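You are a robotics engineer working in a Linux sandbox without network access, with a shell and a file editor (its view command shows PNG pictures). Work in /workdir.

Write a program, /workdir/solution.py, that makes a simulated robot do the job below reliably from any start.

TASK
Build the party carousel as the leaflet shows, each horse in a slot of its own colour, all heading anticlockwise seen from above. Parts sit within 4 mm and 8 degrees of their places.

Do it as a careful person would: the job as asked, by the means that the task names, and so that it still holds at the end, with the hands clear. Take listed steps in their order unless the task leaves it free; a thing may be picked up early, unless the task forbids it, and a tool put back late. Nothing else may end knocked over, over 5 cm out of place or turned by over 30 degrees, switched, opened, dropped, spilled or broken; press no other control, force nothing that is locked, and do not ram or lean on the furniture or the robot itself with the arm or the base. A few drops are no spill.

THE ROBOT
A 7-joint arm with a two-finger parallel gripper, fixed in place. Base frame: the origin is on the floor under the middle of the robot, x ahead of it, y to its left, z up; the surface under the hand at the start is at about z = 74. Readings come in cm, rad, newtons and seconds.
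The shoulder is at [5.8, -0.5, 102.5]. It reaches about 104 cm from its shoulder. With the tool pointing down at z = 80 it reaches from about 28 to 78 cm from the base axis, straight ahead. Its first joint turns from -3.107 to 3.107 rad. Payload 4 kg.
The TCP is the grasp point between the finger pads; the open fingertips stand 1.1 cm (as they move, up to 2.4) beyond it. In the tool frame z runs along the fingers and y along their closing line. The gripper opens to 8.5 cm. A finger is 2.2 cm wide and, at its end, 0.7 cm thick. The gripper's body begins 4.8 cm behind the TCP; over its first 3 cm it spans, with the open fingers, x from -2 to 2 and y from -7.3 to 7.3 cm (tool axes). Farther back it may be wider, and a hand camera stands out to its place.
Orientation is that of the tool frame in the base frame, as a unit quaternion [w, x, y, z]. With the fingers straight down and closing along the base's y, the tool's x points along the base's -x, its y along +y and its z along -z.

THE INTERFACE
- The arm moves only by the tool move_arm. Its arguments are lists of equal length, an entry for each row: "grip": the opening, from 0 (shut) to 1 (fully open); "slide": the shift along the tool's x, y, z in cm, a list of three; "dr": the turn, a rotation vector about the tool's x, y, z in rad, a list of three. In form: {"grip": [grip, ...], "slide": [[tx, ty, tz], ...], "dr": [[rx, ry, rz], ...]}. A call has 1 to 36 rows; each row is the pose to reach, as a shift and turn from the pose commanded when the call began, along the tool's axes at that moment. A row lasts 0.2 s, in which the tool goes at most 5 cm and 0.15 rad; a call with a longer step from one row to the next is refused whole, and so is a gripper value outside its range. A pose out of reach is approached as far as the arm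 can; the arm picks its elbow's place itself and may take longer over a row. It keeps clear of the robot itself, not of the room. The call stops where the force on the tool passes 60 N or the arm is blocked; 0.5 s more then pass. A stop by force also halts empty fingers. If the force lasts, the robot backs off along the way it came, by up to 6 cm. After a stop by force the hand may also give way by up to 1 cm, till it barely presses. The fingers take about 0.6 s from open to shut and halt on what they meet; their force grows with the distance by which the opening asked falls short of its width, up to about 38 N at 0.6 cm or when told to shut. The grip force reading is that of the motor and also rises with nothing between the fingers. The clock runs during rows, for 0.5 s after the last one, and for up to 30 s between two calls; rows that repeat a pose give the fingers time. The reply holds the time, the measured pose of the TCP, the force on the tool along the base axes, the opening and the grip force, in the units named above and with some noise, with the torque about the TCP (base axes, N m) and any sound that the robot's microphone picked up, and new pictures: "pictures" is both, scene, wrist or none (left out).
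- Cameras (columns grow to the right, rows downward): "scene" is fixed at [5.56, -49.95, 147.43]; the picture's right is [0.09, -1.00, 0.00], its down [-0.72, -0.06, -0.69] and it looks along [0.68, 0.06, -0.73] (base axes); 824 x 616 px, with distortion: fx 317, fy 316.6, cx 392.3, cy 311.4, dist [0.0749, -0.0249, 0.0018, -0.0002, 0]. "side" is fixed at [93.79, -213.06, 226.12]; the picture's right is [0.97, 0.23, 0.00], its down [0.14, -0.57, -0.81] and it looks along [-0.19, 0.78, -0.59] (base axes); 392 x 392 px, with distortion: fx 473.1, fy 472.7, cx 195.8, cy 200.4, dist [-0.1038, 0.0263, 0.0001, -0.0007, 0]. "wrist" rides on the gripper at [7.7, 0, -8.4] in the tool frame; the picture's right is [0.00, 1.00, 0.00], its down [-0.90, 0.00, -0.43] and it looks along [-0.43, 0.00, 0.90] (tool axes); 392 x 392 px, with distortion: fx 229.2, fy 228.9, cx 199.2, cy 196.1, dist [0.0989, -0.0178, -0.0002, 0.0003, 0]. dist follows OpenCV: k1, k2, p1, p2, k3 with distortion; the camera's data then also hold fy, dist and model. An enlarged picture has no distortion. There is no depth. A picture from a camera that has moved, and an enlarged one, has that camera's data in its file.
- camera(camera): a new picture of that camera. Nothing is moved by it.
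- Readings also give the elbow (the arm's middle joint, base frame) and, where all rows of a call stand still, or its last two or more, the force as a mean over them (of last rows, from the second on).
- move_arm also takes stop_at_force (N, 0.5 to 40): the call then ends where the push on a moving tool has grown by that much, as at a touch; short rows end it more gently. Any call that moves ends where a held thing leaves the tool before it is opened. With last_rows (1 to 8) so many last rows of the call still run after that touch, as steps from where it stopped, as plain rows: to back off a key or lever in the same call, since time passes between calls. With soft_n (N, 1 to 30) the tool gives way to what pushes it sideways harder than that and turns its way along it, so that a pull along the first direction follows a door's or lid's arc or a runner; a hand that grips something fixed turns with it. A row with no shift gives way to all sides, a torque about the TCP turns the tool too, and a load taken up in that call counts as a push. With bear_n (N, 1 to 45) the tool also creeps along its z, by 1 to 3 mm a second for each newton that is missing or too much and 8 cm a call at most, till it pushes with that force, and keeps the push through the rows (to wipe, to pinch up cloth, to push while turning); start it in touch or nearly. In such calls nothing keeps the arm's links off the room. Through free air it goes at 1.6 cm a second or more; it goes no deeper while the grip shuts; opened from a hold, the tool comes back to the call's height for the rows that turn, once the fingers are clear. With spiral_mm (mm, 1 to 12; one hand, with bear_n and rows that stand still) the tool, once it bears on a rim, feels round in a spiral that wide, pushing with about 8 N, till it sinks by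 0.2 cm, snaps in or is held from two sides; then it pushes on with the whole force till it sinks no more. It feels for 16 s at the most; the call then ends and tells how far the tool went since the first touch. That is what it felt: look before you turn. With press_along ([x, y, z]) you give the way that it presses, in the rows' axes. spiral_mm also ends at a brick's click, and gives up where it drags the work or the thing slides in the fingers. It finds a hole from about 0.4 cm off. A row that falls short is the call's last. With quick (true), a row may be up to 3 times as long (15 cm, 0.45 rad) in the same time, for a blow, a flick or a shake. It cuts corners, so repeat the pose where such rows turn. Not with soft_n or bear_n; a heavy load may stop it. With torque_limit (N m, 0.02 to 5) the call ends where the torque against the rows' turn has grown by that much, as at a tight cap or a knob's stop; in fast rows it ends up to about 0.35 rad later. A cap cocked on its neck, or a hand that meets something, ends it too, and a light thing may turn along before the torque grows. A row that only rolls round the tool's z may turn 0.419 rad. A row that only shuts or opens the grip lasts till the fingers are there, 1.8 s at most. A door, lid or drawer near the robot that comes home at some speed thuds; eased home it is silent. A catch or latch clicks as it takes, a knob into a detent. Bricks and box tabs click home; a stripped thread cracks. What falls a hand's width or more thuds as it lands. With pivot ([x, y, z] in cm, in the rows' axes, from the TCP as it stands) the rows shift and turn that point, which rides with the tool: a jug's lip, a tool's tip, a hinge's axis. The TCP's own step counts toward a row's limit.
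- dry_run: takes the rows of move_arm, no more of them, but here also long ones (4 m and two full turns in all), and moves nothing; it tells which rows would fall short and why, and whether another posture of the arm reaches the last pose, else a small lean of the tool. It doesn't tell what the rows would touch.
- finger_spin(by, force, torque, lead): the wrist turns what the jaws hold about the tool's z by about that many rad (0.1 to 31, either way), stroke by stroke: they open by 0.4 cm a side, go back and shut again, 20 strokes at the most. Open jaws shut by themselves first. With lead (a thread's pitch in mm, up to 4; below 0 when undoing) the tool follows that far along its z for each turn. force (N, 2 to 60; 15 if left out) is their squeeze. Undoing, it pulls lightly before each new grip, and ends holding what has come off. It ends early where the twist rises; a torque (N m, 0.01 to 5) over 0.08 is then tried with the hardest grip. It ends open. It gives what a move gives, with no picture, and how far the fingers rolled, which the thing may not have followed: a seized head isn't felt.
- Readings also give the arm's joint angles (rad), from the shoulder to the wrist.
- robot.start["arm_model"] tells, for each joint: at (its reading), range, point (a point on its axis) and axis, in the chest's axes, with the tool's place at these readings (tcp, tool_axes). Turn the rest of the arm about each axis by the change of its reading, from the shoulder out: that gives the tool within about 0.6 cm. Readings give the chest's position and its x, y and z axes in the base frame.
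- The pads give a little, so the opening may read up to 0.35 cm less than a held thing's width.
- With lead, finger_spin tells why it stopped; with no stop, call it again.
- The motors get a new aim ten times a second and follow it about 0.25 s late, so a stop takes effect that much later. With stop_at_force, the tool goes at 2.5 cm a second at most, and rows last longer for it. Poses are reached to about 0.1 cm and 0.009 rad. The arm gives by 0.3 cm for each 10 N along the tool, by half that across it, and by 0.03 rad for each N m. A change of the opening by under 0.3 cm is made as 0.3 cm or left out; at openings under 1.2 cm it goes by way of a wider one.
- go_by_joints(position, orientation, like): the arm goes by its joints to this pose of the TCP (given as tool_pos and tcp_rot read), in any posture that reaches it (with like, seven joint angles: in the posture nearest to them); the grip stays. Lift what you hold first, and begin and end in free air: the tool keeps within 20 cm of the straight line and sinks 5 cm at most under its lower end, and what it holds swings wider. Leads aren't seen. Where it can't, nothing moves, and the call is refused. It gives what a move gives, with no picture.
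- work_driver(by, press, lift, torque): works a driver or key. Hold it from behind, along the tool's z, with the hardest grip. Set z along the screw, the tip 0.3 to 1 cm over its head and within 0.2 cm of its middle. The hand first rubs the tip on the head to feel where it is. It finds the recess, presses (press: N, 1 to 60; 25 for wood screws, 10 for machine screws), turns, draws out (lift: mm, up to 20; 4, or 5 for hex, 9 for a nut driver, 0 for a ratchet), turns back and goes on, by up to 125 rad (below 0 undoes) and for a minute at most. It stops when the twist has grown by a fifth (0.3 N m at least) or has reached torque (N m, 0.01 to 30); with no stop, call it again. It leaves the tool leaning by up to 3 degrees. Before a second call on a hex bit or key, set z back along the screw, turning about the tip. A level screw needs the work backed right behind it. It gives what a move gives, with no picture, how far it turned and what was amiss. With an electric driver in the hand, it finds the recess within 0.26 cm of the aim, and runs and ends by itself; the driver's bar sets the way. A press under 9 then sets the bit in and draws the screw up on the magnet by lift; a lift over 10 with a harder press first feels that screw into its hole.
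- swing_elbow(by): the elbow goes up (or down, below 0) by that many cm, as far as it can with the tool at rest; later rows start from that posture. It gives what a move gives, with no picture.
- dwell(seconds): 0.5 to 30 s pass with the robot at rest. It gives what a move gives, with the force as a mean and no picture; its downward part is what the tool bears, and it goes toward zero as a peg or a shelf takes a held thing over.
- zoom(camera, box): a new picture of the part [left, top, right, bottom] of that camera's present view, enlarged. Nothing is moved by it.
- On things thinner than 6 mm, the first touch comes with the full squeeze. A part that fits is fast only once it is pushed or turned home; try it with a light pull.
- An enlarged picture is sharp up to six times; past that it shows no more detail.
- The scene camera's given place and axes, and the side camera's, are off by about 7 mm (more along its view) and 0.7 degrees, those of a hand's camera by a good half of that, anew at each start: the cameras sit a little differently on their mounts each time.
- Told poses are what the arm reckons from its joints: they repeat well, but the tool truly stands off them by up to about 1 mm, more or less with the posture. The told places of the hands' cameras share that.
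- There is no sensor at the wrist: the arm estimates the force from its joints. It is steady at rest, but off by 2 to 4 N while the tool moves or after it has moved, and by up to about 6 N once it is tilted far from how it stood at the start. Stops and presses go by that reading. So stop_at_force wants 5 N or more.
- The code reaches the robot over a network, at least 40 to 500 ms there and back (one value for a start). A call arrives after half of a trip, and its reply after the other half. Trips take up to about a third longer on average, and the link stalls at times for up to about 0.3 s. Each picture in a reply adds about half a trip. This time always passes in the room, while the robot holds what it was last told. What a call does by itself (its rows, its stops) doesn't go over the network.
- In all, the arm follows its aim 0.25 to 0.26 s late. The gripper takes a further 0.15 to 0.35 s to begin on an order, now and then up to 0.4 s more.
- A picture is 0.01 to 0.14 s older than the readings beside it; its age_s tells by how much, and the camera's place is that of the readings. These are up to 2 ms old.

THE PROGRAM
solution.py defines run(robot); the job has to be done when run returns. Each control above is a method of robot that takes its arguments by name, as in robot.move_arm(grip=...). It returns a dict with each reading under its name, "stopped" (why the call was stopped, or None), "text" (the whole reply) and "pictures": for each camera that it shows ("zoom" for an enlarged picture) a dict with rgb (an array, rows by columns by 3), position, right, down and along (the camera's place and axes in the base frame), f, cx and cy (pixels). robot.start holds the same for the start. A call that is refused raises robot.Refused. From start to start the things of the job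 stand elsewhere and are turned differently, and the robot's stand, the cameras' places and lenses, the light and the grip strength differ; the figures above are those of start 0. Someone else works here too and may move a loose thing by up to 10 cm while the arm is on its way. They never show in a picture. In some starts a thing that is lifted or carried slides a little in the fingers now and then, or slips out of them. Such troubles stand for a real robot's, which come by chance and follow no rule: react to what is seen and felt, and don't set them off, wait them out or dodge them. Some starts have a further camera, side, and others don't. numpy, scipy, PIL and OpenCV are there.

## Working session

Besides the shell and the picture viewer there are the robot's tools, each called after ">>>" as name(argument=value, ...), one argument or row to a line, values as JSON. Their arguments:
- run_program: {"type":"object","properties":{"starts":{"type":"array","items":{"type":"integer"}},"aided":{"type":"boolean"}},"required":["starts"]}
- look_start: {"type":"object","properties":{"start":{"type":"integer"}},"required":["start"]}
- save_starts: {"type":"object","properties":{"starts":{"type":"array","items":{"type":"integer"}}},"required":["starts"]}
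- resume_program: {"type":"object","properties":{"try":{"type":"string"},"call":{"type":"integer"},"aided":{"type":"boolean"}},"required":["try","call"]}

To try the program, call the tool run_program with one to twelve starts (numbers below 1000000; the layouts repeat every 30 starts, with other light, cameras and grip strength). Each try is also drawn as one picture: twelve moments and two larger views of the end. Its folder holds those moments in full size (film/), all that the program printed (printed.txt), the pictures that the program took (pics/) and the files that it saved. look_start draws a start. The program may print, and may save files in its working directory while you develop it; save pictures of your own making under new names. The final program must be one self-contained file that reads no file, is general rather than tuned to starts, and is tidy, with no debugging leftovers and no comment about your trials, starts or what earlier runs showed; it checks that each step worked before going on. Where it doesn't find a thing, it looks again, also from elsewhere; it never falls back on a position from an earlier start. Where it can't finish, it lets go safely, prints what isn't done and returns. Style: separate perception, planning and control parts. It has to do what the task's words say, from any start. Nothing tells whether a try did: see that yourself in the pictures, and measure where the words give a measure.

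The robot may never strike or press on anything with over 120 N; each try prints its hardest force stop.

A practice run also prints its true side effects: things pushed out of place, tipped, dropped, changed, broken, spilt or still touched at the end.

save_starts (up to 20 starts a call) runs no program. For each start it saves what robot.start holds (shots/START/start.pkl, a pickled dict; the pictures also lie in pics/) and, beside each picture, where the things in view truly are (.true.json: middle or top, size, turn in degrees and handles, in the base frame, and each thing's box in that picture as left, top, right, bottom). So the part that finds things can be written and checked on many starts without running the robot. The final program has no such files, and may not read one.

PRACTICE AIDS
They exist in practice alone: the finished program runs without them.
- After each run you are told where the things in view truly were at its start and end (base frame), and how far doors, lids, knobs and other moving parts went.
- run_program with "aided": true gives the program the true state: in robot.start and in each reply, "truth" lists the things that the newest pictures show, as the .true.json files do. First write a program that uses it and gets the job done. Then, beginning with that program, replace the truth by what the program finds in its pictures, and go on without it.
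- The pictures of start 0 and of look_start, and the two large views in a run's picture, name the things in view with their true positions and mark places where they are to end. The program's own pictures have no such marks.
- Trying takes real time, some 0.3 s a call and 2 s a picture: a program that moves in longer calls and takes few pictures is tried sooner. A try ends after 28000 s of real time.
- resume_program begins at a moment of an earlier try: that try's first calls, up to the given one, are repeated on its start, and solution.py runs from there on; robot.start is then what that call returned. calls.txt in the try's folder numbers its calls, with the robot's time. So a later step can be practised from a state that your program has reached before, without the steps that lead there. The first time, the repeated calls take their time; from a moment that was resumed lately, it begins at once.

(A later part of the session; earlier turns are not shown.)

View /workdir/runs/027_start301/film.png

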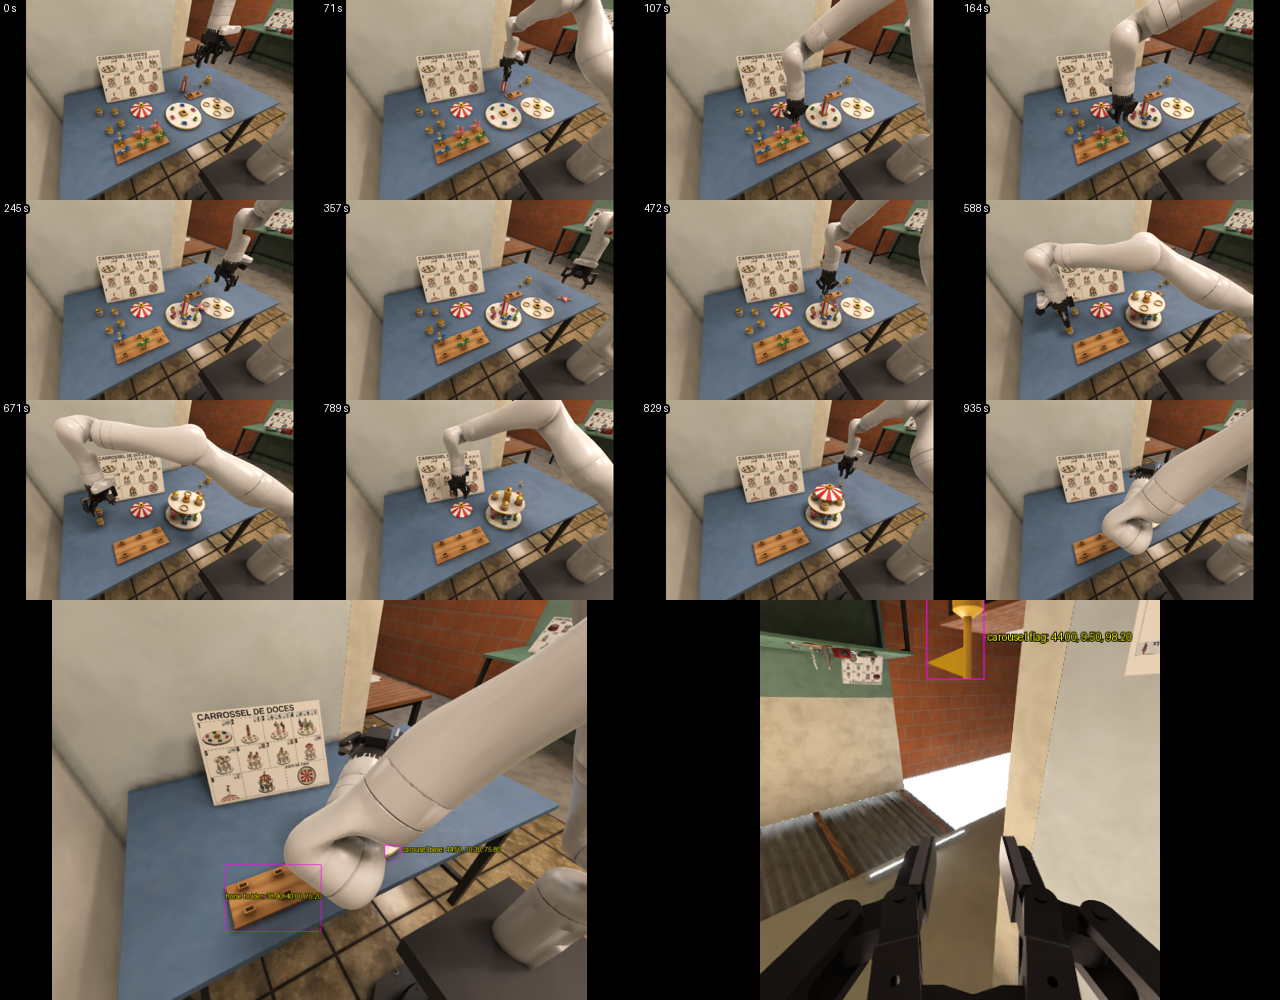

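```bash
cd /workdir && wc -l dev/*.py && cat dev/p9_job.py
```

```text
    17 dev/p0_head.py
   163 dev/p1_geometry.py
   189 dev/p2_shapes.py
   304 dev/p3_camera.py
   330 dev/p4_finding.py
   151 dev/p4b_strays.py
   118 dev/p5_arm.py
   336 dev/p6_planner.py
   125 dev/p7_control.py
   267 dev/p8_scout.py
   329 dev/p9_job.py
  2329 total


# =============================================================================
# The job: taking parts and seating them
# =============================================================================

GOES = 12    # attempts at one step

# Where to try a part that meets the rim of its seat: shifts along x and y, and a turn.
FEELERS = [(0, 0, 0), (0, 0, 0), (0.13, 0, 0.05), (-0.13, 0, -0.05), (0, 0.13, 0.1), (0, -0.13, -0.1)]

# By how much a part may have swung between the pads.
SWINGS = [-0.48, -0.32, -0.16, -0.08, 0.08, 0.16, 0.32, 0.48]


def centred(hold, grasp):
    """A part's pose in the tool frame once the pads have drawn it into line with the planned grasp."""
    planned = inverse(grasp.tool)
    swing = turn_vector(hold[:3, :3] @ planned[:3, :3].T)[1]
    pinch = np.array([0, 0, fingertip(grasp.hold.width) - 0.8])
    shift = (apply(hold @ grasp.tool, pinch) - pinch) * [1, 0, 1]
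    return nudged(planned, np.array([*shift, 0, swing, 0]), pinch)


def overlap(grasp):
    """How far a part could slide along its axis before its hold leaves the pads."""
    tips = apply(grasp.tool, oblong(1.1, 0, fingertip(grasp.hold.width)))
    return min(grasp.hold.high - tips[:, 2].min() - 0.1, 2.3)


class Builder:
    """Takes one part after another and puts it into its seat."""

    def __init__(self, robot):
        self.arm = Arm(robot)
        self.kinematics = self.arm.kinematics
        self.cameras = Cameras(robot, self.arm)
        self.tabletop = Tabletop()
        self.scout = Scout(self.arm, self.cameras, self.tabletop)
        self.held = self.grasp = self.first_grasp = self.origin = None
        self.fitted = {}

    def planner(self, handled):
        return Planner(self.kinematics, self.tabletop, handled)

    def loose(self, kind):
        """The parts of a kind that are not on the carousel yet, those nearest to the shoulder first."""
        parts = [thing for thing in self.tabletop.of_kind(kind) if thing.root.kind is not BASE]
        return sorted(parts, key=lambda thing: np.linalg.norm(thing.middle - self.kinematics.shoulder))

    def approach(self, part, goal):
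        """Brings the open hand before a part and has a close look. Gives the grasp to take it by, or None."""
        grasp = None
        for looks in range(4):
            grasp = self.planner(part).choose_grasp(part, self.arm.aim, goal)
            if grasp is None:
                break
            before = backed_off(part.pose @ grasp.tool)
            self.arm.grip = grasp.opening
            if looks and close(self.arm.aim, before):
                break
            self.scout.go(before)
            self.arm.lift_elbow()
            self.scout.confirm(part)
        return grasp

    def take(self, part, grasp):
        """Closes the fingers on a part that the hand stands before, and lifts it clear."""
        tool, width = part.pose @ grasp.tool, grasp.hold.width
        tolerance = 0.06 * (grasp.opening - width)
        self.arm.steer(backed_off(tool, 4.5), 2 * tolerance)
        if not self.scout.still_there(part):
            self.arm.move(backed_off(self.arm.aim, 3))
            raise Setback(f"the {part.kind.name} has moved")
        tool = part.pose @ grasp.tool
        part.shunned.append(tool)
        part.handled = True
        if not self.arm.feel(self.arm.biased(tool), 0.5, 8):
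            self.arm.move(backed_off(self.arm.aim))
            raise Setback(f"the fingers met something beside the {part.kind.name}")
        self.arm.steer(tool, tolerance)
        hold = inverse(self.arm.pose) @ part.pose
        self.arm.set_grip(0)
        NOTE("grip", part, self.arm.opening, part.pose, tool)
        self.held, self.grasp, self.origin = part, grasp._replace(tool=inverse(centred(hold, grasp))), part.pose
        self.first_grasp = self.grasp
        if isinstance(grasp.hold, Pinch) and self.arm.opening > max(0.5 * width, 0.45):
            self.grasp = self.grasp._replace(hold=grasp.hold._replace(width=self.arm.opening))
        elif not width - 0.35 < self.arm.opening < width + 0.25:
            self.let_go()
            self.tabletop.forget(part)
            raise Setback(f"the fingers did not close properly on the {part.kind.name}")
        lift = 2.0 if part.support is None else 3.0
        part.support, part.clarity, part.extent, part.shunned = None, 0.0, 0, []
        self.arm.feel(shifted(self.arm.aim, UP * lift), 0.5, 20)
        self.check_hold()

    def pick_up(self, part, goal):
        """Takes a part, if it can be so held that it can go to a goal. Tells whether it can."""
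        grasp = self.approach(part, goal)
        if grasp:
            self.take(part, grasp)
        return grasp is not None

    def fetch(self, kind, goal):
        """Gets a part of a kind into the hand, so held that it can go to its goal; one that was begun with first."""
        for handled in (True, False):
            parts = [part for part in self.loose(kind) if part.handled == handled]
            if any(self.pick_up(part, goal) for part in parts):
                return
            for part in parts:
                for detour in self.planner(part).detours(part, self.arm.aim, goal):
                    if self.pick_up(part, detour):
                        NOTE("detour", part, detour.rough, detour.support and detour.support.kind.name, self.grasp.hold.width, tilt_of(part.pose @ self.grasp.tool))
                        self.leave_at(detour)
                        raise Setback(f"the {kind.name} first had to be put where it can be taken")
        for part in self.loose(kind):
            part.handled = True
            self.tabletop.forget(part)
        raise Setback(f"no {kind.name} can be taken")

    def let_go(self):
        self.arm.set_grip(self.grasp.opening)
        self.held = None
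        self.arm.move(backed_off(self.arm.aim), 1.5)

    def check_hold(self):
        """Notes where the held part is now, or that it has left the fingers."""
        part = self.held
        part.pose = self.arm.pose @ inverse(self.grasp.tool)
        if self.arm.opening < self.grasp.hold.width - 0.4:
            NOTE("dropped", part, part.pose, self.arm.opening)
            self.held = None
            self.tabletop.forget(part)
            raise Setback(f"the {part.kind.name} slipped out of the fingers")

    def carry(self, pose):
        """Brings the held part to a pose."""
        skin = apply(inverse(self.grasp.tool), self.held.kind.skin)
        load = np.c_[skin, np.full(len(skin), 0.2)][::len(skin) // 300 + 1]
        legs = self.planner(self.held).route(self.arm.aim, pose @ self.grasp.tool, self.grasp.hold.width, load)
        if legs is None:
            raise Setback(f"no clear way for the {self.held.kind.name}")
        try:
            self.arm.travel(legs, 3.0)
        finally:
            self.check_hold()

    def measure(self, support, may_have_spun=False):
        """Fits the held part and what it is to go on to views that show both."""
        tabletop, part, tool = self.tabletop, self.held, self.arm.pose
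        self.check_hold()
        wrist, *aside = views = [self.cameras.shoot("wrist"), *self.cameras.close_up("scene", part.pose[:3, 3], 11)]
        mounts = [view.loosen(0.3) for view in aside]
        if support and part.kind in (DECK, CANOPY):
            support = support.support
        members, fits = tabletop.borne_by(support) if support else [], []
        for used, swings in (([wrist], [0]), ([wrist], SWINGS), (views, [-0.05, 0.05])):
            pose = slipped_pose(used, part.kind, part.pose, tool, overlap(self.grasp), swings, tabletop.bodies([part]))
            guesses = [held_guess(part.kind, pose, tool, self.grasp.hold.closings is None)]
            guesses += [seated_guess(tabletop.whole(support))] if support else []
            fit(views, guesses, tabletop.bodies([part, *members]), (0.35, 0.2, 0.1, 0.05), mounts, 400)
            fits.append((guesses[0].agreement - 0.08 * bool(fits), guesses))
            if guesses[0].agreement > 0.42:
                break
        held, *under = max(fits, key=lambda one: one[0])[1]
        if may_have_spun:
            held = spun_guess(views, part.kind, held, tool, tabletop.bodies([part]))
        NOTE("measure", part, held, *under, (held.pose - part.pose)[:3, 3], gap(held.pose, part.pose)[1] * 57.3)
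        if held.agreement < 0.25:
            raise Setback(f"the {part.kind.name} could not be made out in the hand")
        self.grasp, part.pose = self.grasp._replace(tool=inverse(held.pose) @ tool), held.pose
        for guess in under:
            if guess.agreement > 0.25:
                tabletop.relocate(support, guess.pose)
            elif guess.count > 60:
                self.scout.follow(support.root, [wrist, self.cameras.shoot("scene")])

    def find_hole(self):
        """Shows the post's underside to the scene camera and notes how its square hole is turned."""
        showings = self.planner(self.held).showings(self.grasp, self.arm.aim, self.cameras.first["scene"])
        for tool in itertools.islice(showings, 4):
            self.carry(tool @ inverse(self.grasp.tool))
            for view in self.cameras.close_up("scene", self.held.pose[:3, 3], 5):
                guess = held_guess(POST, self.held.pose, self.arm.pose, True)
                fit([view], [guess], [], (1.5, 0.8, 0.4, 0.2, 0.1, 0.05), [view.loosen(0.6)])
                angle, plainness = hole_turn(view, guess.pose)
                NOTE("hole", self.held, guess, angle * 57.3, plainness)
                if guess.agreement > 0.3 and plainness > 0.4:
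                    self.grasp = self.grasp._replace(tool=frame(yaw=-angle) @ self.grasp.tool)
                    return
        raise Setback("the hole under the post could not be made out")

    def hover(self, goal):
        """Brings the held part over its goal and sees how it lies in the fingers. Gives the option to put it at."""
        part = self.held
        for looks in range(4):
            choice = self.planner(part).choose_place(self.grasp, self.arm.aim, goal, leeway=0.4)
            if choice is None:
                break
            over = shifted(goal.place(choice[0]), UP * (goal.depth + HOVER))
            if looks and close(part.pose, over):
                return choice[0]
            self.carry(over)
            self.arm.lift_elbow()
            self.measure(goal.support, may_have_spun=part.kind is FLAG)
        raise Setback(f"no room for the hand where the {part.kind.name} is to go")

    def lower(self, goal, option):
        """Lines the held part up and lowers it home, feeling for the way in where it meets a rim."""
        part = self.held
        for x, y, yaw in FEELERS:
            self.arm.steer(shifted(goal.place(option), UP * (goal.depth + 0.5)) @ self.grasp.tool, 0.15)
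            self.measure(goal.support)
            place = goal.place(option) @ frame((x, y, 0), yaw=yaw * (part.kind is POST))
            over = shifted(place, UP * (goal.depth + 0.25))
            self.arm.steer(over @ self.grasp.tool, 0.04, inverse(self.grasp.tool)[:3, 3])
            NOTE("before", part, place, self.arm.pose @ inverse(self.grasp.tool))
            slid = (self.arm.pose @ (inverse(self.first_grasp.tool) - inverse(self.grasp.tool)))[2, 3]
            self.arm.feel(shifted(self.arm.aim, -UP * (goal.depth + 0.4 + max(slid, 0))), 0.2, 8)
            self.check_hold()
            NOTE("after", part, place, part.pose)
            if part.pose[2, 3] - place[2, 3] < np.clip(0.4 * goal.depth, 0.35, 0.55):
                return
            self.arm.move(shifted(self.arm.aim, UP * (over[2, 3] + 0.35 - part.pose[2, 3])), 0.5)
        raise Setback(f"the {part.kind.name} does not go home")

    def deliver(self, goal):
        """Puts the held part at a goal, lets go and checks how it sits. Gives the part."""
        part, option = self.held, self.hover(goal)
        self.lower(goal, option)
        part.pose = goal.place(option)
        self.let_go()
        if not self.scout.check_placed(part, goal.support):
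            raise Setback(f"the {part.kind.name} does not sit properly")
        return part

    def set_down(self):
        """Lowers the held part onto whatever lies below it, and lets go."""
        part, fingers = self.held, moved_beads(self.arm.pose, hand_beads(self.grasp.hold.width))
        lowest = min(part.skin[:, 2].min() + 0.5, (fingers[:, 2] - fingers[:, 3]).min() - 0.15)
        self.arm.feel(shifted(self.arm.aim, UP * (TABLE_TOP - lowest)), 0.5, 6)
        self.check_hold()
        self.let_go()
        self.tabletop.forget(part)

    def leave_at(self, goal):
        """Leaves the held part at a goal; at a rough one, to rest as it will."""
        if not goal.rough:
            self.deliver(goal)
            return
        choice = self.planner(self.held).choose_place(self.grasp, self.arm.aim, goal, leeway=0.4)
        if choice:
            self.carry(shifted(choice[0], UP * HOVER))
        self.set_down()

    def put_aside(self):
        """Gets rid of the held part: at a safe place, or failing that on whatever lies below it."""
        planner = self.planner(self.held)
        goals = [] if isinstance(self.grasp.hold, Pinch) else planner.refuges(self.held, self.origin)
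        for goal in goals + planner.dump(self.held):
            with contextlib.suppress(Setback):
                self.leave_at(goal)
            if self.held is None:
                return
        with contextlib.suppress(Setback):
            self.set_down()

    def persist(self, step):
        """Has several goes at a step, if need be, with the hand free at the start of each."""
        for _ in range(GOES):
            try:
                return step()
            except Impasse:
                raise
            except Exception as setback:
                print(f"{type(setback).__name__}: {setback}.")
                if self.held:
                    self.put_aside()
        raise Impasse("too many setbacks in one step")

    def open_steps(self):
        return [step for step in range(len(STEPS)) if self.fitted.get(step) not in self.tabletop.things]

    def advance(self):
        """Does the first of the leaflet's steps that is still open."""
        self.scout.find_lost()
        step = self.open_steps()[0]
        kind, support, seat = STEPS[step]
        goal = seat_goal(kind, self.tabletop.of_kind(support)[0], seat)
        if not self.loose(kind):
            self.scout.find(Thing(kind, goal.support.pose))
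        if not self.loose(kind):
            raise Impasse(f"no {kind.name} is to be found")
        for part in self.loose(kind):
            if any(alike(kind, part.pose, goal.place(option), 0.3, 0.12) for option, _ in goal.options):
                part.support, self.fitted[step] = goal.support, part
                NOTE("adopted", part)
                return
        self.fetch(kind, goal)
        if kind is POST:
            self.find_hole()
        self.fitted[step] = self.deliver(goal)

    def withdraw(self):
        """Takes the hand up and away from the carousel."""
        above = shifted(self.arm.aim, UP * max(LOOKOUT_HEIGHT - self.arm.aim[2, 3], 3))
        self.arm.feel(self.kinematics.within_reach(above, 0.5), 1.5, 15)

    def build(self):
        """Goes through the leaflet. Gives the steps that are not done."""
        try:
            self.persist(self.scout.survey)
            NOTE("stock", None, *[kind.name for kind in self.tabletop.lacking()])
            while self.open_steps():
                self.persist(self.advance)
        except Exception as reason:
            print(f"Giving up: {reason}.")
        with contextlib.suppress(self.arm.robot.Refused):
            self.withdraw()
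        return [STEPS[step] for step in self.open_steps()]


def run(robot):
    undone = Builder(robot).build()
    if undone:
        print("Not done:", ", ".join(f"{kind.name} on the {support.name}" for kind, support, _ in undone) + ".")
    else:
        print("The carousel is built.")
```

```bash
cd /workdir && cat dev/p7_control.py dev/p8_scout.py
```

```text
# =============================================================================
# Control
# =============================================================================

class Setback(Exception):
    """A step went wrong in a way that another attempt may put right."""


class Impasse(Exception):
    """A step can't be done, however often it is tried."""


class Arm:
    """Moves the tool and the fingers, and keeps the latest readings."""

    def __init__(self, robot):
        self.robot = robot
        self.reading = robot.start
        self.kinematics = Kinematics(robot.start)
        self.aim = self.pose
        self.grip = WIDEST

    @property
    def pose(self):
        return frame(self.reading["tool_pos"], Rotation.from_quat(np.roll(self.reading["tcp_rot"], -1)).as_matrix())

    @property
    def opening(self):
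        return float(np.clip(self.reading["opening"], 0, WIDEST))

    @property
    def force(self):
        return np.array(self.reading.get("mean force", self.reading["force"]))

    def links(self):
        return self.kinematics.links(self.pose, self.opening, np.array(self.reading["elbow"]))

    def run_rows(self, poses, **options):
        """Goes through one pose a row. Tells whether it got to the end."""
        for first in range(0, len(poses), 36):
            batch = poses[first:first + 36]
            steps = [inverse(self.aim) @ pose for pose in batch]
            self.reading = self.robot.move_arm(grip=[self.grip / WIDEST] * len(steps),
                                               slide=[step[:3, 3].tolist() for step in steps],
                                               dr=[turn_vector(step[:3, :3]).tolist() for step in steps], **options)
            distance, angle = gap(self.pose, batch[-1])
            if self.reading["stopped"] or distance > 0.9 or angle > 0.06:
                self.aim = self.pose
                return False
            self.aim = batch[-1]
        return True

    def travel(self, legs, step=4.0):
        """Follows the legs of a route, each a list of poses, and comes to rest."""
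        rows = [row for leg in legs for row in paced(leg, step)]
        if not self.run_rows(rows + rows[-1:]):
            raise Setback("the arm did not get where it was sent")

    def move(self, pose, step=2.5):
        self.travel([[self.aim, pose]], step)

    def biased(self, pose):
        """What to aim at for a pose nearby, given how far the tool stands off its present aim."""
        return shifted(pose, self.aim[:3, 3] - self.pose[:3, 3])

    def steer(self, pose, tolerance, point=(0, 0, 0)):
        """Moves to a pose nearby and takes out, bit by bit, what error is left at a point of the tool frame."""
        aim = self.biased(pose)
        for _ in range(5):
            error = apply(pose, point) - apply(self.pose, point)
            if np.linalg.norm(error * [1, 1, 0.5]) < tolerance and gap(self.pose, pose)[1] < 0.015:
                break
            self.move(aim, 1.5)
            aim = shifted(self.aim, 0.6 * np.clip(apply(pose, point) - apply(self.pose, point), -0.5, 0.5))

    def lift_elbow(self):
        if self.reading["elbow"][2] < self.kinematics.elbow(self.pose)[2] - 1.5:
            self.reading = self.robot.swing_elbow(by=30)

    def feel(self, pose, step, force):
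        """Moves straight to a pose unless it meets a push. Tells whether it got there."""
        return self.run_rows(paced([self.aim, pose], step) + [pose] * 2, stop_at_force=force)

        self.grip = float(np.clip(opening, 0, WIDEST))
        self.run_rows([self.aim] * 3)

    def settle_posture(self, pose):
        """Goes to a pose by the joints, with the elbow up."""
        quaternion = np.roll(Rotation.from_matrix(pose[:3, :3]).as_quat(), 1)
        self.reading = self.robot.go_by_joints(position=pose[:3, 3].tolist(), orientation=quaternion.tolist(),
                                               like=self.kinematics.posture(pose).tolist())
        self.aim = self.pose


class Cameras:
    """Takes pictures and turns them into views."""

    def __init__(self, robot, arm):
        self.robot, self.arm = robot, arm
        self.mounts = {"scene": Mount([0.7, 0.7, 1.1, 0.013, 0.013, 0.013]),
                       "wrist": Mount([0.4, 0.4, 0.6, 0.008, 0.008, 0.008])}
        self.first = {name: self.view(name, robot.start["pictures"][name]) for name in self.mounts}
        self.first_tool = arm.pose

    def view(self, name, picture):
        return View(picture, self.mounts[name], self.arm.links())

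    def shoot(self, name):
        return self.view(name, self.robot.camera(camera=name)["pictures"][name])

    def close_up(self, name, point, radius):
        """A list with the enlarged view of a ball; empty where the camera doesn't face it."""
        lens = self.first[name]
        if name == "wrist":
            point = apply(self.first_tool @ inverse(self.arm.pose), point)
        pixel = lens.project(point)
        if not lens.shows(pixel, 0):
            return []
        half = np.clip(radius / lens.pixel_size(point) * lens.size / lens.size.min(), lens.size / 14, lens.size / 2 - 1)
        middle = np.clip(pixel, half, lens.size - half)
        box = [int(edge) for edge in (*(middle - half), *(middle + half))]
        return [self.view(name, self.robot.zoom(camera=name, box=box)["pictures"]["zoom"])]


# =============================================================================
# The job: looking round
# =============================================================================

LOOKOUT_HEIGHT = TABLE_TOP + 36
ROLLS = (0.6, 2.2, 3.8, 5.4)    # turns of the hand that show a place from four sides
OTHER_ROLLS = (1.4, 3.0, 4.6, 5.9)


class Scout:
    """Carries the hand's camera about, finds the things and keeps their poses up to date."""

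    def __init__(self, arm, cameras, tabletop):
        self.arm, self.cameras, self.tabletop = arm, cameras, tabletop
        self.kinematics = arm.kinematics

    def lookout(self, point, roll, height=LOOKOUT_HEIGHT, aside=0.0):
        """A tool pose above a point, or that far to the camera's side of it."""
        tool = upright_tool(self.kinematics.bearing(point) + roll)
        return self.kinematics.within_reach(frame((point[0], point[1], height), tool) @ frame((aside, 0, 0)))

    def go(self, pose):
        """Takes the empty hand to a pose, over the top of any part that may have been moved into its way."""
        legs = Planner(self.kinematics, self.tabletop).route(self.arm.aim, pose, self.arm.grip, floor=TABLE_TOP + 19)
        if legs is None:
            raise Setback("no clear way for the hand")
        self.arm.travel(legs)

    def peek(self, point, roll, height=LOOKOUT_HEIGHT, aside=0.0):
        """A list with a view from a lookout, or from as much higher as there is room; empty if there is no way."""
        self.arm.grip = WIDEST
        planner = Planner(self.kinematics, self.tabletop)
        for level in np.arange(height, LOOKOUT_HEIGHT + 10, 4):
            pose = self.lookout(point, roll, level, aside)
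            if planner.room([pose], WIDEST) >= ROOMY:
                with contextlib.suppress(Setback):
                    self.go(pose)
                    return [self.cameras.shoot("wrist")]
                break
        return []

    def find_base(self):
        """Finds the base, if need be from several places, and brings the hand above it."""
        self.arm.move(shifted(self.arm.aim, UP * max(LOOKOUT_HEIGHT - self.arm.aim[2, 3], 0.5)))
        base = self.tabletop.begin_with_base(list(self.cameras.first.values()))
        for bearing in (0, -0.6, 0.6):
            if base is None:
                self.arm.settle_posture(self.lookout(turn(UP * bearing) @ [42, 0, 0], 0.6))
                base = self.tabletop.begin_with_base([self.cameras.shoot("wrist"), self.cameras.shoot("scene")])
        if base is None:
            raise Setback("the base is nowhere to be seen")
        self.arm.settle_posture(self.lookout(base.middle, 0.6))
        return base

    def survey(self):
        """Finds all things, and works out from them how the cameras truly sit."""
        tabletop, wrist, scene = self.tabletop, self.cameras.mounts["wrist"], self.cameras.mounts["scene"]
        centre = self.find_base().middle
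        above = []
        for roll in ROLLS:
            self.arm.travel([self.kinematics.sweep(self.arm.aim, self.lookout(centre, roll))])
            above.append(self.cameras.shoot("wrist"))
        aside = [self.cameras.shoot("scene")]
        base = tabletop.begin_with_base(above[::-1])
        if base is None:
            raise Setback("the base is not where it seemed to be")
        wrist.balance(above, base.pose)
        scene.balance(aside, base.pose)
        base.pose = refined(above, BASE, base.pose, [], 1.0, 0.05, [wrist]).pose
        tabletop.trace_edge(above + aside)
        tabletop.seek(above, LARGE_THINGS, 0.45)
        self.align_wrist(above, tabletop.things)
        self.align_scene(aside, (3, 2, 1, 0.5, 0.3))
        tabletop.take_stock(above + aside)
        self.search(STOCK, lookouts=4)
        close = []
        for roll, tilt in ((4.7, 0.35), (3.1, 0), (1.2, -0.35)):
            tool = upright_tool(self.kinematics.bearing(base.middle) + roll) @ turn([0, tilt, 0])
            pose = backed_off(frame(base.middle, tool), 12)
            if Planner(self.kinematics, tabletop).room([pose], WIDEST) < 2 or self.kinematics.slack(pose) < 0:
                pose = self.lookout(base.middle, roll, TABLE_TOP + 21)
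            self.go(pose)
            close.append(self.cameras.shoot("wrist"))
        if not self.follow(base, close[-1:]):
            self.align_wrist(above + close, [base])
        self.review(aside[0])

    def align_wrist(self, views, things):
        guesses = [seated_guess(thing, 2) for thing in things]
        fit(views, guesses, self.tabletop.bodies(things), mounts=[self.cameras.mounts["wrist"]])
        for thing, guess in zip(things, guesses):
            self.tabletop.relocate(thing, guess.pose)

    def align_scene(self, views, reaches):
        guesses = [Guess(*thing.body, []) for thing in self.tabletop.things]
        fit(views, guesses, [], reaches, [self.cameras.mounts["scene"]])

    def search(self, kinds, near=None, lookouts=10):
        """Looks from one place after another till nothing of these kinds is lacking."""
        if near is None:
            spots = self.tabletop.spots(22, 4)
            middle = self.tabletop.things[0].middle
            places = [(spot, roll) for spot, roll in zip(spots, itertools.cycle((0.6, 5.6)))]
            places.sort(key=lambda place: abs(np.linalg.norm(place[0] - middle) - 30))
        else:
            places = [(near, roll, TABLE_TOP + 27) for roll in ROLLS]
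        views = []
        for place in places[:lookouts]:
            if not self.tabletop.lacking(kinds):
                return
            views = views[-3:] + self.peek(*place)
            self.tabletop.trace_edge(views[-1:])
            self.tabletop.take_stock(views + [self.cameras.shoot("scene")])

    def look_round(self, point, height, rolls):
        """Slanting views of a point from several sides, and the scene camera's enlarged and whole views."""
        rolls = sorted(rolls, reverse=bool(self.kinematics.stance(self.arm.aim)[3] > np.pi))
        views = [view for roll in rolls for view in self.peek(point, roll, point[2] + height, 8)]
        return views + self.cameras.close_up("scene", point, 0.7 * height) + [self.cameras.shoot("scene")]

    def track_down(self, part):
        """Looks for a part that may rest anyhow: round one place after another, then closely where it seems to be."""
        tabletop, below = self.tabletop, np.array([*part.middle[:2], TABLE_TOP])
        spots = sorted(tabletop.spots(28, 4), key=lambda spot: np.linalg.norm(spot - below))
        sides = itertools.cycle([(ROLLS, OTHER_ROLLS), (OTHER_ROLLS, ROLLS)])
        for place, (far_rolls, near_rolls) in zip([below, below, *spots], sides):
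            views = self.look_round(place, 27, far_rolls)
            if place is below:
                self.review(views[-1], views[:-1])
                self.review_jars(views)
            sure, pose = likeliest(views, tabletop, part.kind, place)
            NOTE("lead", part, sure, pose)
            if sure > (0.1 if place is below else 0.2):
                middle = apply(pose, part.kind.mesh.centre)
                sure, pose = likeliest(self.look_round(middle, 16, near_rolls), tabletop, part.kind, middle, [pose])
                NOTE("stray", part, sure, pose)
                if sure > 0.33:
                    stray = Thing(part.kind, settled(part.kind, pose), handled=True)
                    stray.shunned = part.shunned
                    tabletop.things.append(stray)
                    return

    def find(self, thing):
        """Looks for what is no longer where it was: first near there, then all over the table."""
        if not thing.handled:
            self.search([thing.kind], thing.middle)
            self.search([thing.kind])
        if thing.handled or (thing.kind.holds and self.tabletop.lacking([thing.kind])):
            self.track_down(thing)
        NOTE("found", thing, *[other.pose for other in self.tabletop.of_kind(thing.kind)])

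    def find_lost(self):
        while self.tabletop.lost:
            thing = self.tabletop.lost[-1]
            self.find(thing)
            self.tabletop.lost.remove(thing)

    def follow(self, root, views):
        """Refits a thing that bears others, wherever nearby it now stands. Tells whether it had been moved."""
        whole, others = self.tabletop.whole(root), self.tabletop.bodies(self.tabletop.borne_by(root))
        guess = refined(views, whole.kind, root.pose, others, 0.3, 0.04)
        if guess.agreement < 0.35 and guess.count > 60:
            spots = grid(root.pose[:2, 3] - 13, root.pose[:2, 3] + 13, 0.6).reshape(-1, 3)
            for _, pose in likely_poses(views, whole.kind, np.eye(4), spots, [], 4):
                rival = refined(views, whole.kind, pose, others, 0.8, 0.2)
                guess = rival if rival.agreement > max(guess.agreement + 0.1, 0.3) else guess
        moved = gap(guess.pose, root.pose)[0] > 0.4
        NOTE("follow", root, guess, root.pose, guess.pose)
        if guess.agreement > 0.25:
            self.tabletop.relocate(root, guess.pose)
        return moved

    def review(self, scene, views=()):
        """Checks in a scene view that all still stands where it stood. Tells whether anything had moved."""
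        tabletop, moved = self.tabletop, False
        for thing in [thing for thing in tabletop.things if thing.support is None]:
            guess = refined([scene], thing.kind, thing.pose, tabletop.bodies([thing]), 0.4, 0.05)
            if guess.count < max(25, 0.6 * thing.extent):
                continue
            if guess.agreement > 0.4 * thing.clarity and gap(guess.pose, thing.pose)[0] < 1.5:
                thing.clarity, thing.extent = max(thing.clarity, guess.agreement), max(thing.extent, guess.count)
            elif thing.kind in (BASE, LEAFLET):
                moved |= self.follow(thing, [scene, *views])
            elif thing.clarity > 0.4:
                NOTE("gone", thing, guess, thing.clarity)
                tabletop.forget(thing)
                moved = True
        if moved:
            tabletop.take_stock([scene, *views])
        return moved

    def review_jars(self, views):
        """Checks that no jar has been knocked out of its ring."""
        for jar in [jar for jar in self.tabletop.of_kind(JAR) if jar.support]:
            guess = refined(best_views(views, jar.middle, 4), JAR, jar.pose, self.tabletop.bodies([jar]), 0.15, 0)
            NOTE("jar", jar, guess)
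            if guess.count > 200 and guess.agreement < 0.15:
                self.tabletop.forget(jar)

    def inspect(self, thing, views):
        """Refits a part that the hand is about to take. Tells whether it is there."""
        others = [other for other in self.tabletop.things if other is not thing]
        bodies = [other.body for other in others]
        poses = [thing.pose]
        if thing.kind.turns == 1 and lean_of(thing.pose) < 0.3:
            turns = 2 if thing.support else 12
            poses = [thing.pose @ frame(yaw=k * 2 * np.pi / turns) for k in range(turns)]
        guess = max((refined(views, thing.kind, pose, bodies, 0.5, 0.15) for pose in poses),
                    key=lambda guess: guess.agreement)
        NOTE("inspect", thing, guess)
        if guess.agreement < 0.35:
            return False
        thing.pose = guess.pose
        return True

    def still_there(self, part):
        """Has a last look at a part just before the fingers go round it."""
        guess = refined([self.cameras.shoot("wrist")], part.kind, part.pose, self.tabletop.bodies([part]), 0.2, 0.05)
        NOTE("last", part, guess)
        if guess.agreement < 0.3 or gap(guess.pose, part.pose)[0] > 0.5:
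            return False
        part.pose = guess.pose
        return True

    def confirm(self, part):
        """Has a close look at a part before the hand, and at the whole table."""
        views = [self.cameras.shoot("wrist")]
        if not self.inspect(part, views):
            self.tabletop.forget(part.support if part.support and part.support.kind is RACK else part)
        scene = self.cameras.shoot("scene")
        self.review(scene, views)
        if part not in self.tabletop.things:
            self.tabletop.take_stock(views + [scene])
            raise Setback(f"the {part.kind.name} was not where it had been")

    def fit_placed(self, part, support):
        """Fits a part that was let go, and what bears it. Gives the part's guess and where it ought to be."""
        tabletop, root = self.tabletop, support.root
        _, *aside = views = [self.cameras.shoot("wrist"), *self.cameras.close_up("scene", part.middle, 11)]
        freedoms = spreads((0.2, 0.2, 0.15), 0.03, 0.06 if part.kind.turns else 0)
        guess, under = Guess(*part.body, freedoms, part.pose[:3, 3]), seated_guess(tabletop.whole(root))
        fit(views, [guess, under], tabletop.bodies([part, *tabletop.borne_by(root)]),
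            mounts=[view.loosen(0.3) for view in aside], count=400)
        NOTE("seated", part, guess, under, (inverse(under.pose @ inverse(root.pose) @ part.pose) @ guess.pose))
        return guess, under.pose

    def check_placed(self, part, support):
        """Looks whether a part that was let go sits where it was put, if need be from several sides."""
        for roll in (None, 0.8, 3.1, 5.4):
            if roll is not None:
                self.go(self.lookout(part.middle, roll, part.middle[2] + 14))
            if support is None:
                if self.inspect(part, [self.cameras.shoot("wrist")]):
                    return True
                break
            guess, root_pose = self.fit_placed(part, support)
            place = root_pose @ inverse(support.root.pose) @ part.pose
            distance, angle = gap(guess.pose, place)
            if guess.agreement > 0.25 and guess.count > 40 and distance < 0.35 and angle < 0.12:
                self.tabletop.relocate(support.root, root_pose)
                upright = place @ frame(yaw=yaw_of(inverse(place) @ guess.pose))
                part.pose, part.support = guess.pose if part.kind in HORSES.values() else upright, support
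                return True
        self.tabletop.forget(part)
        return False
```

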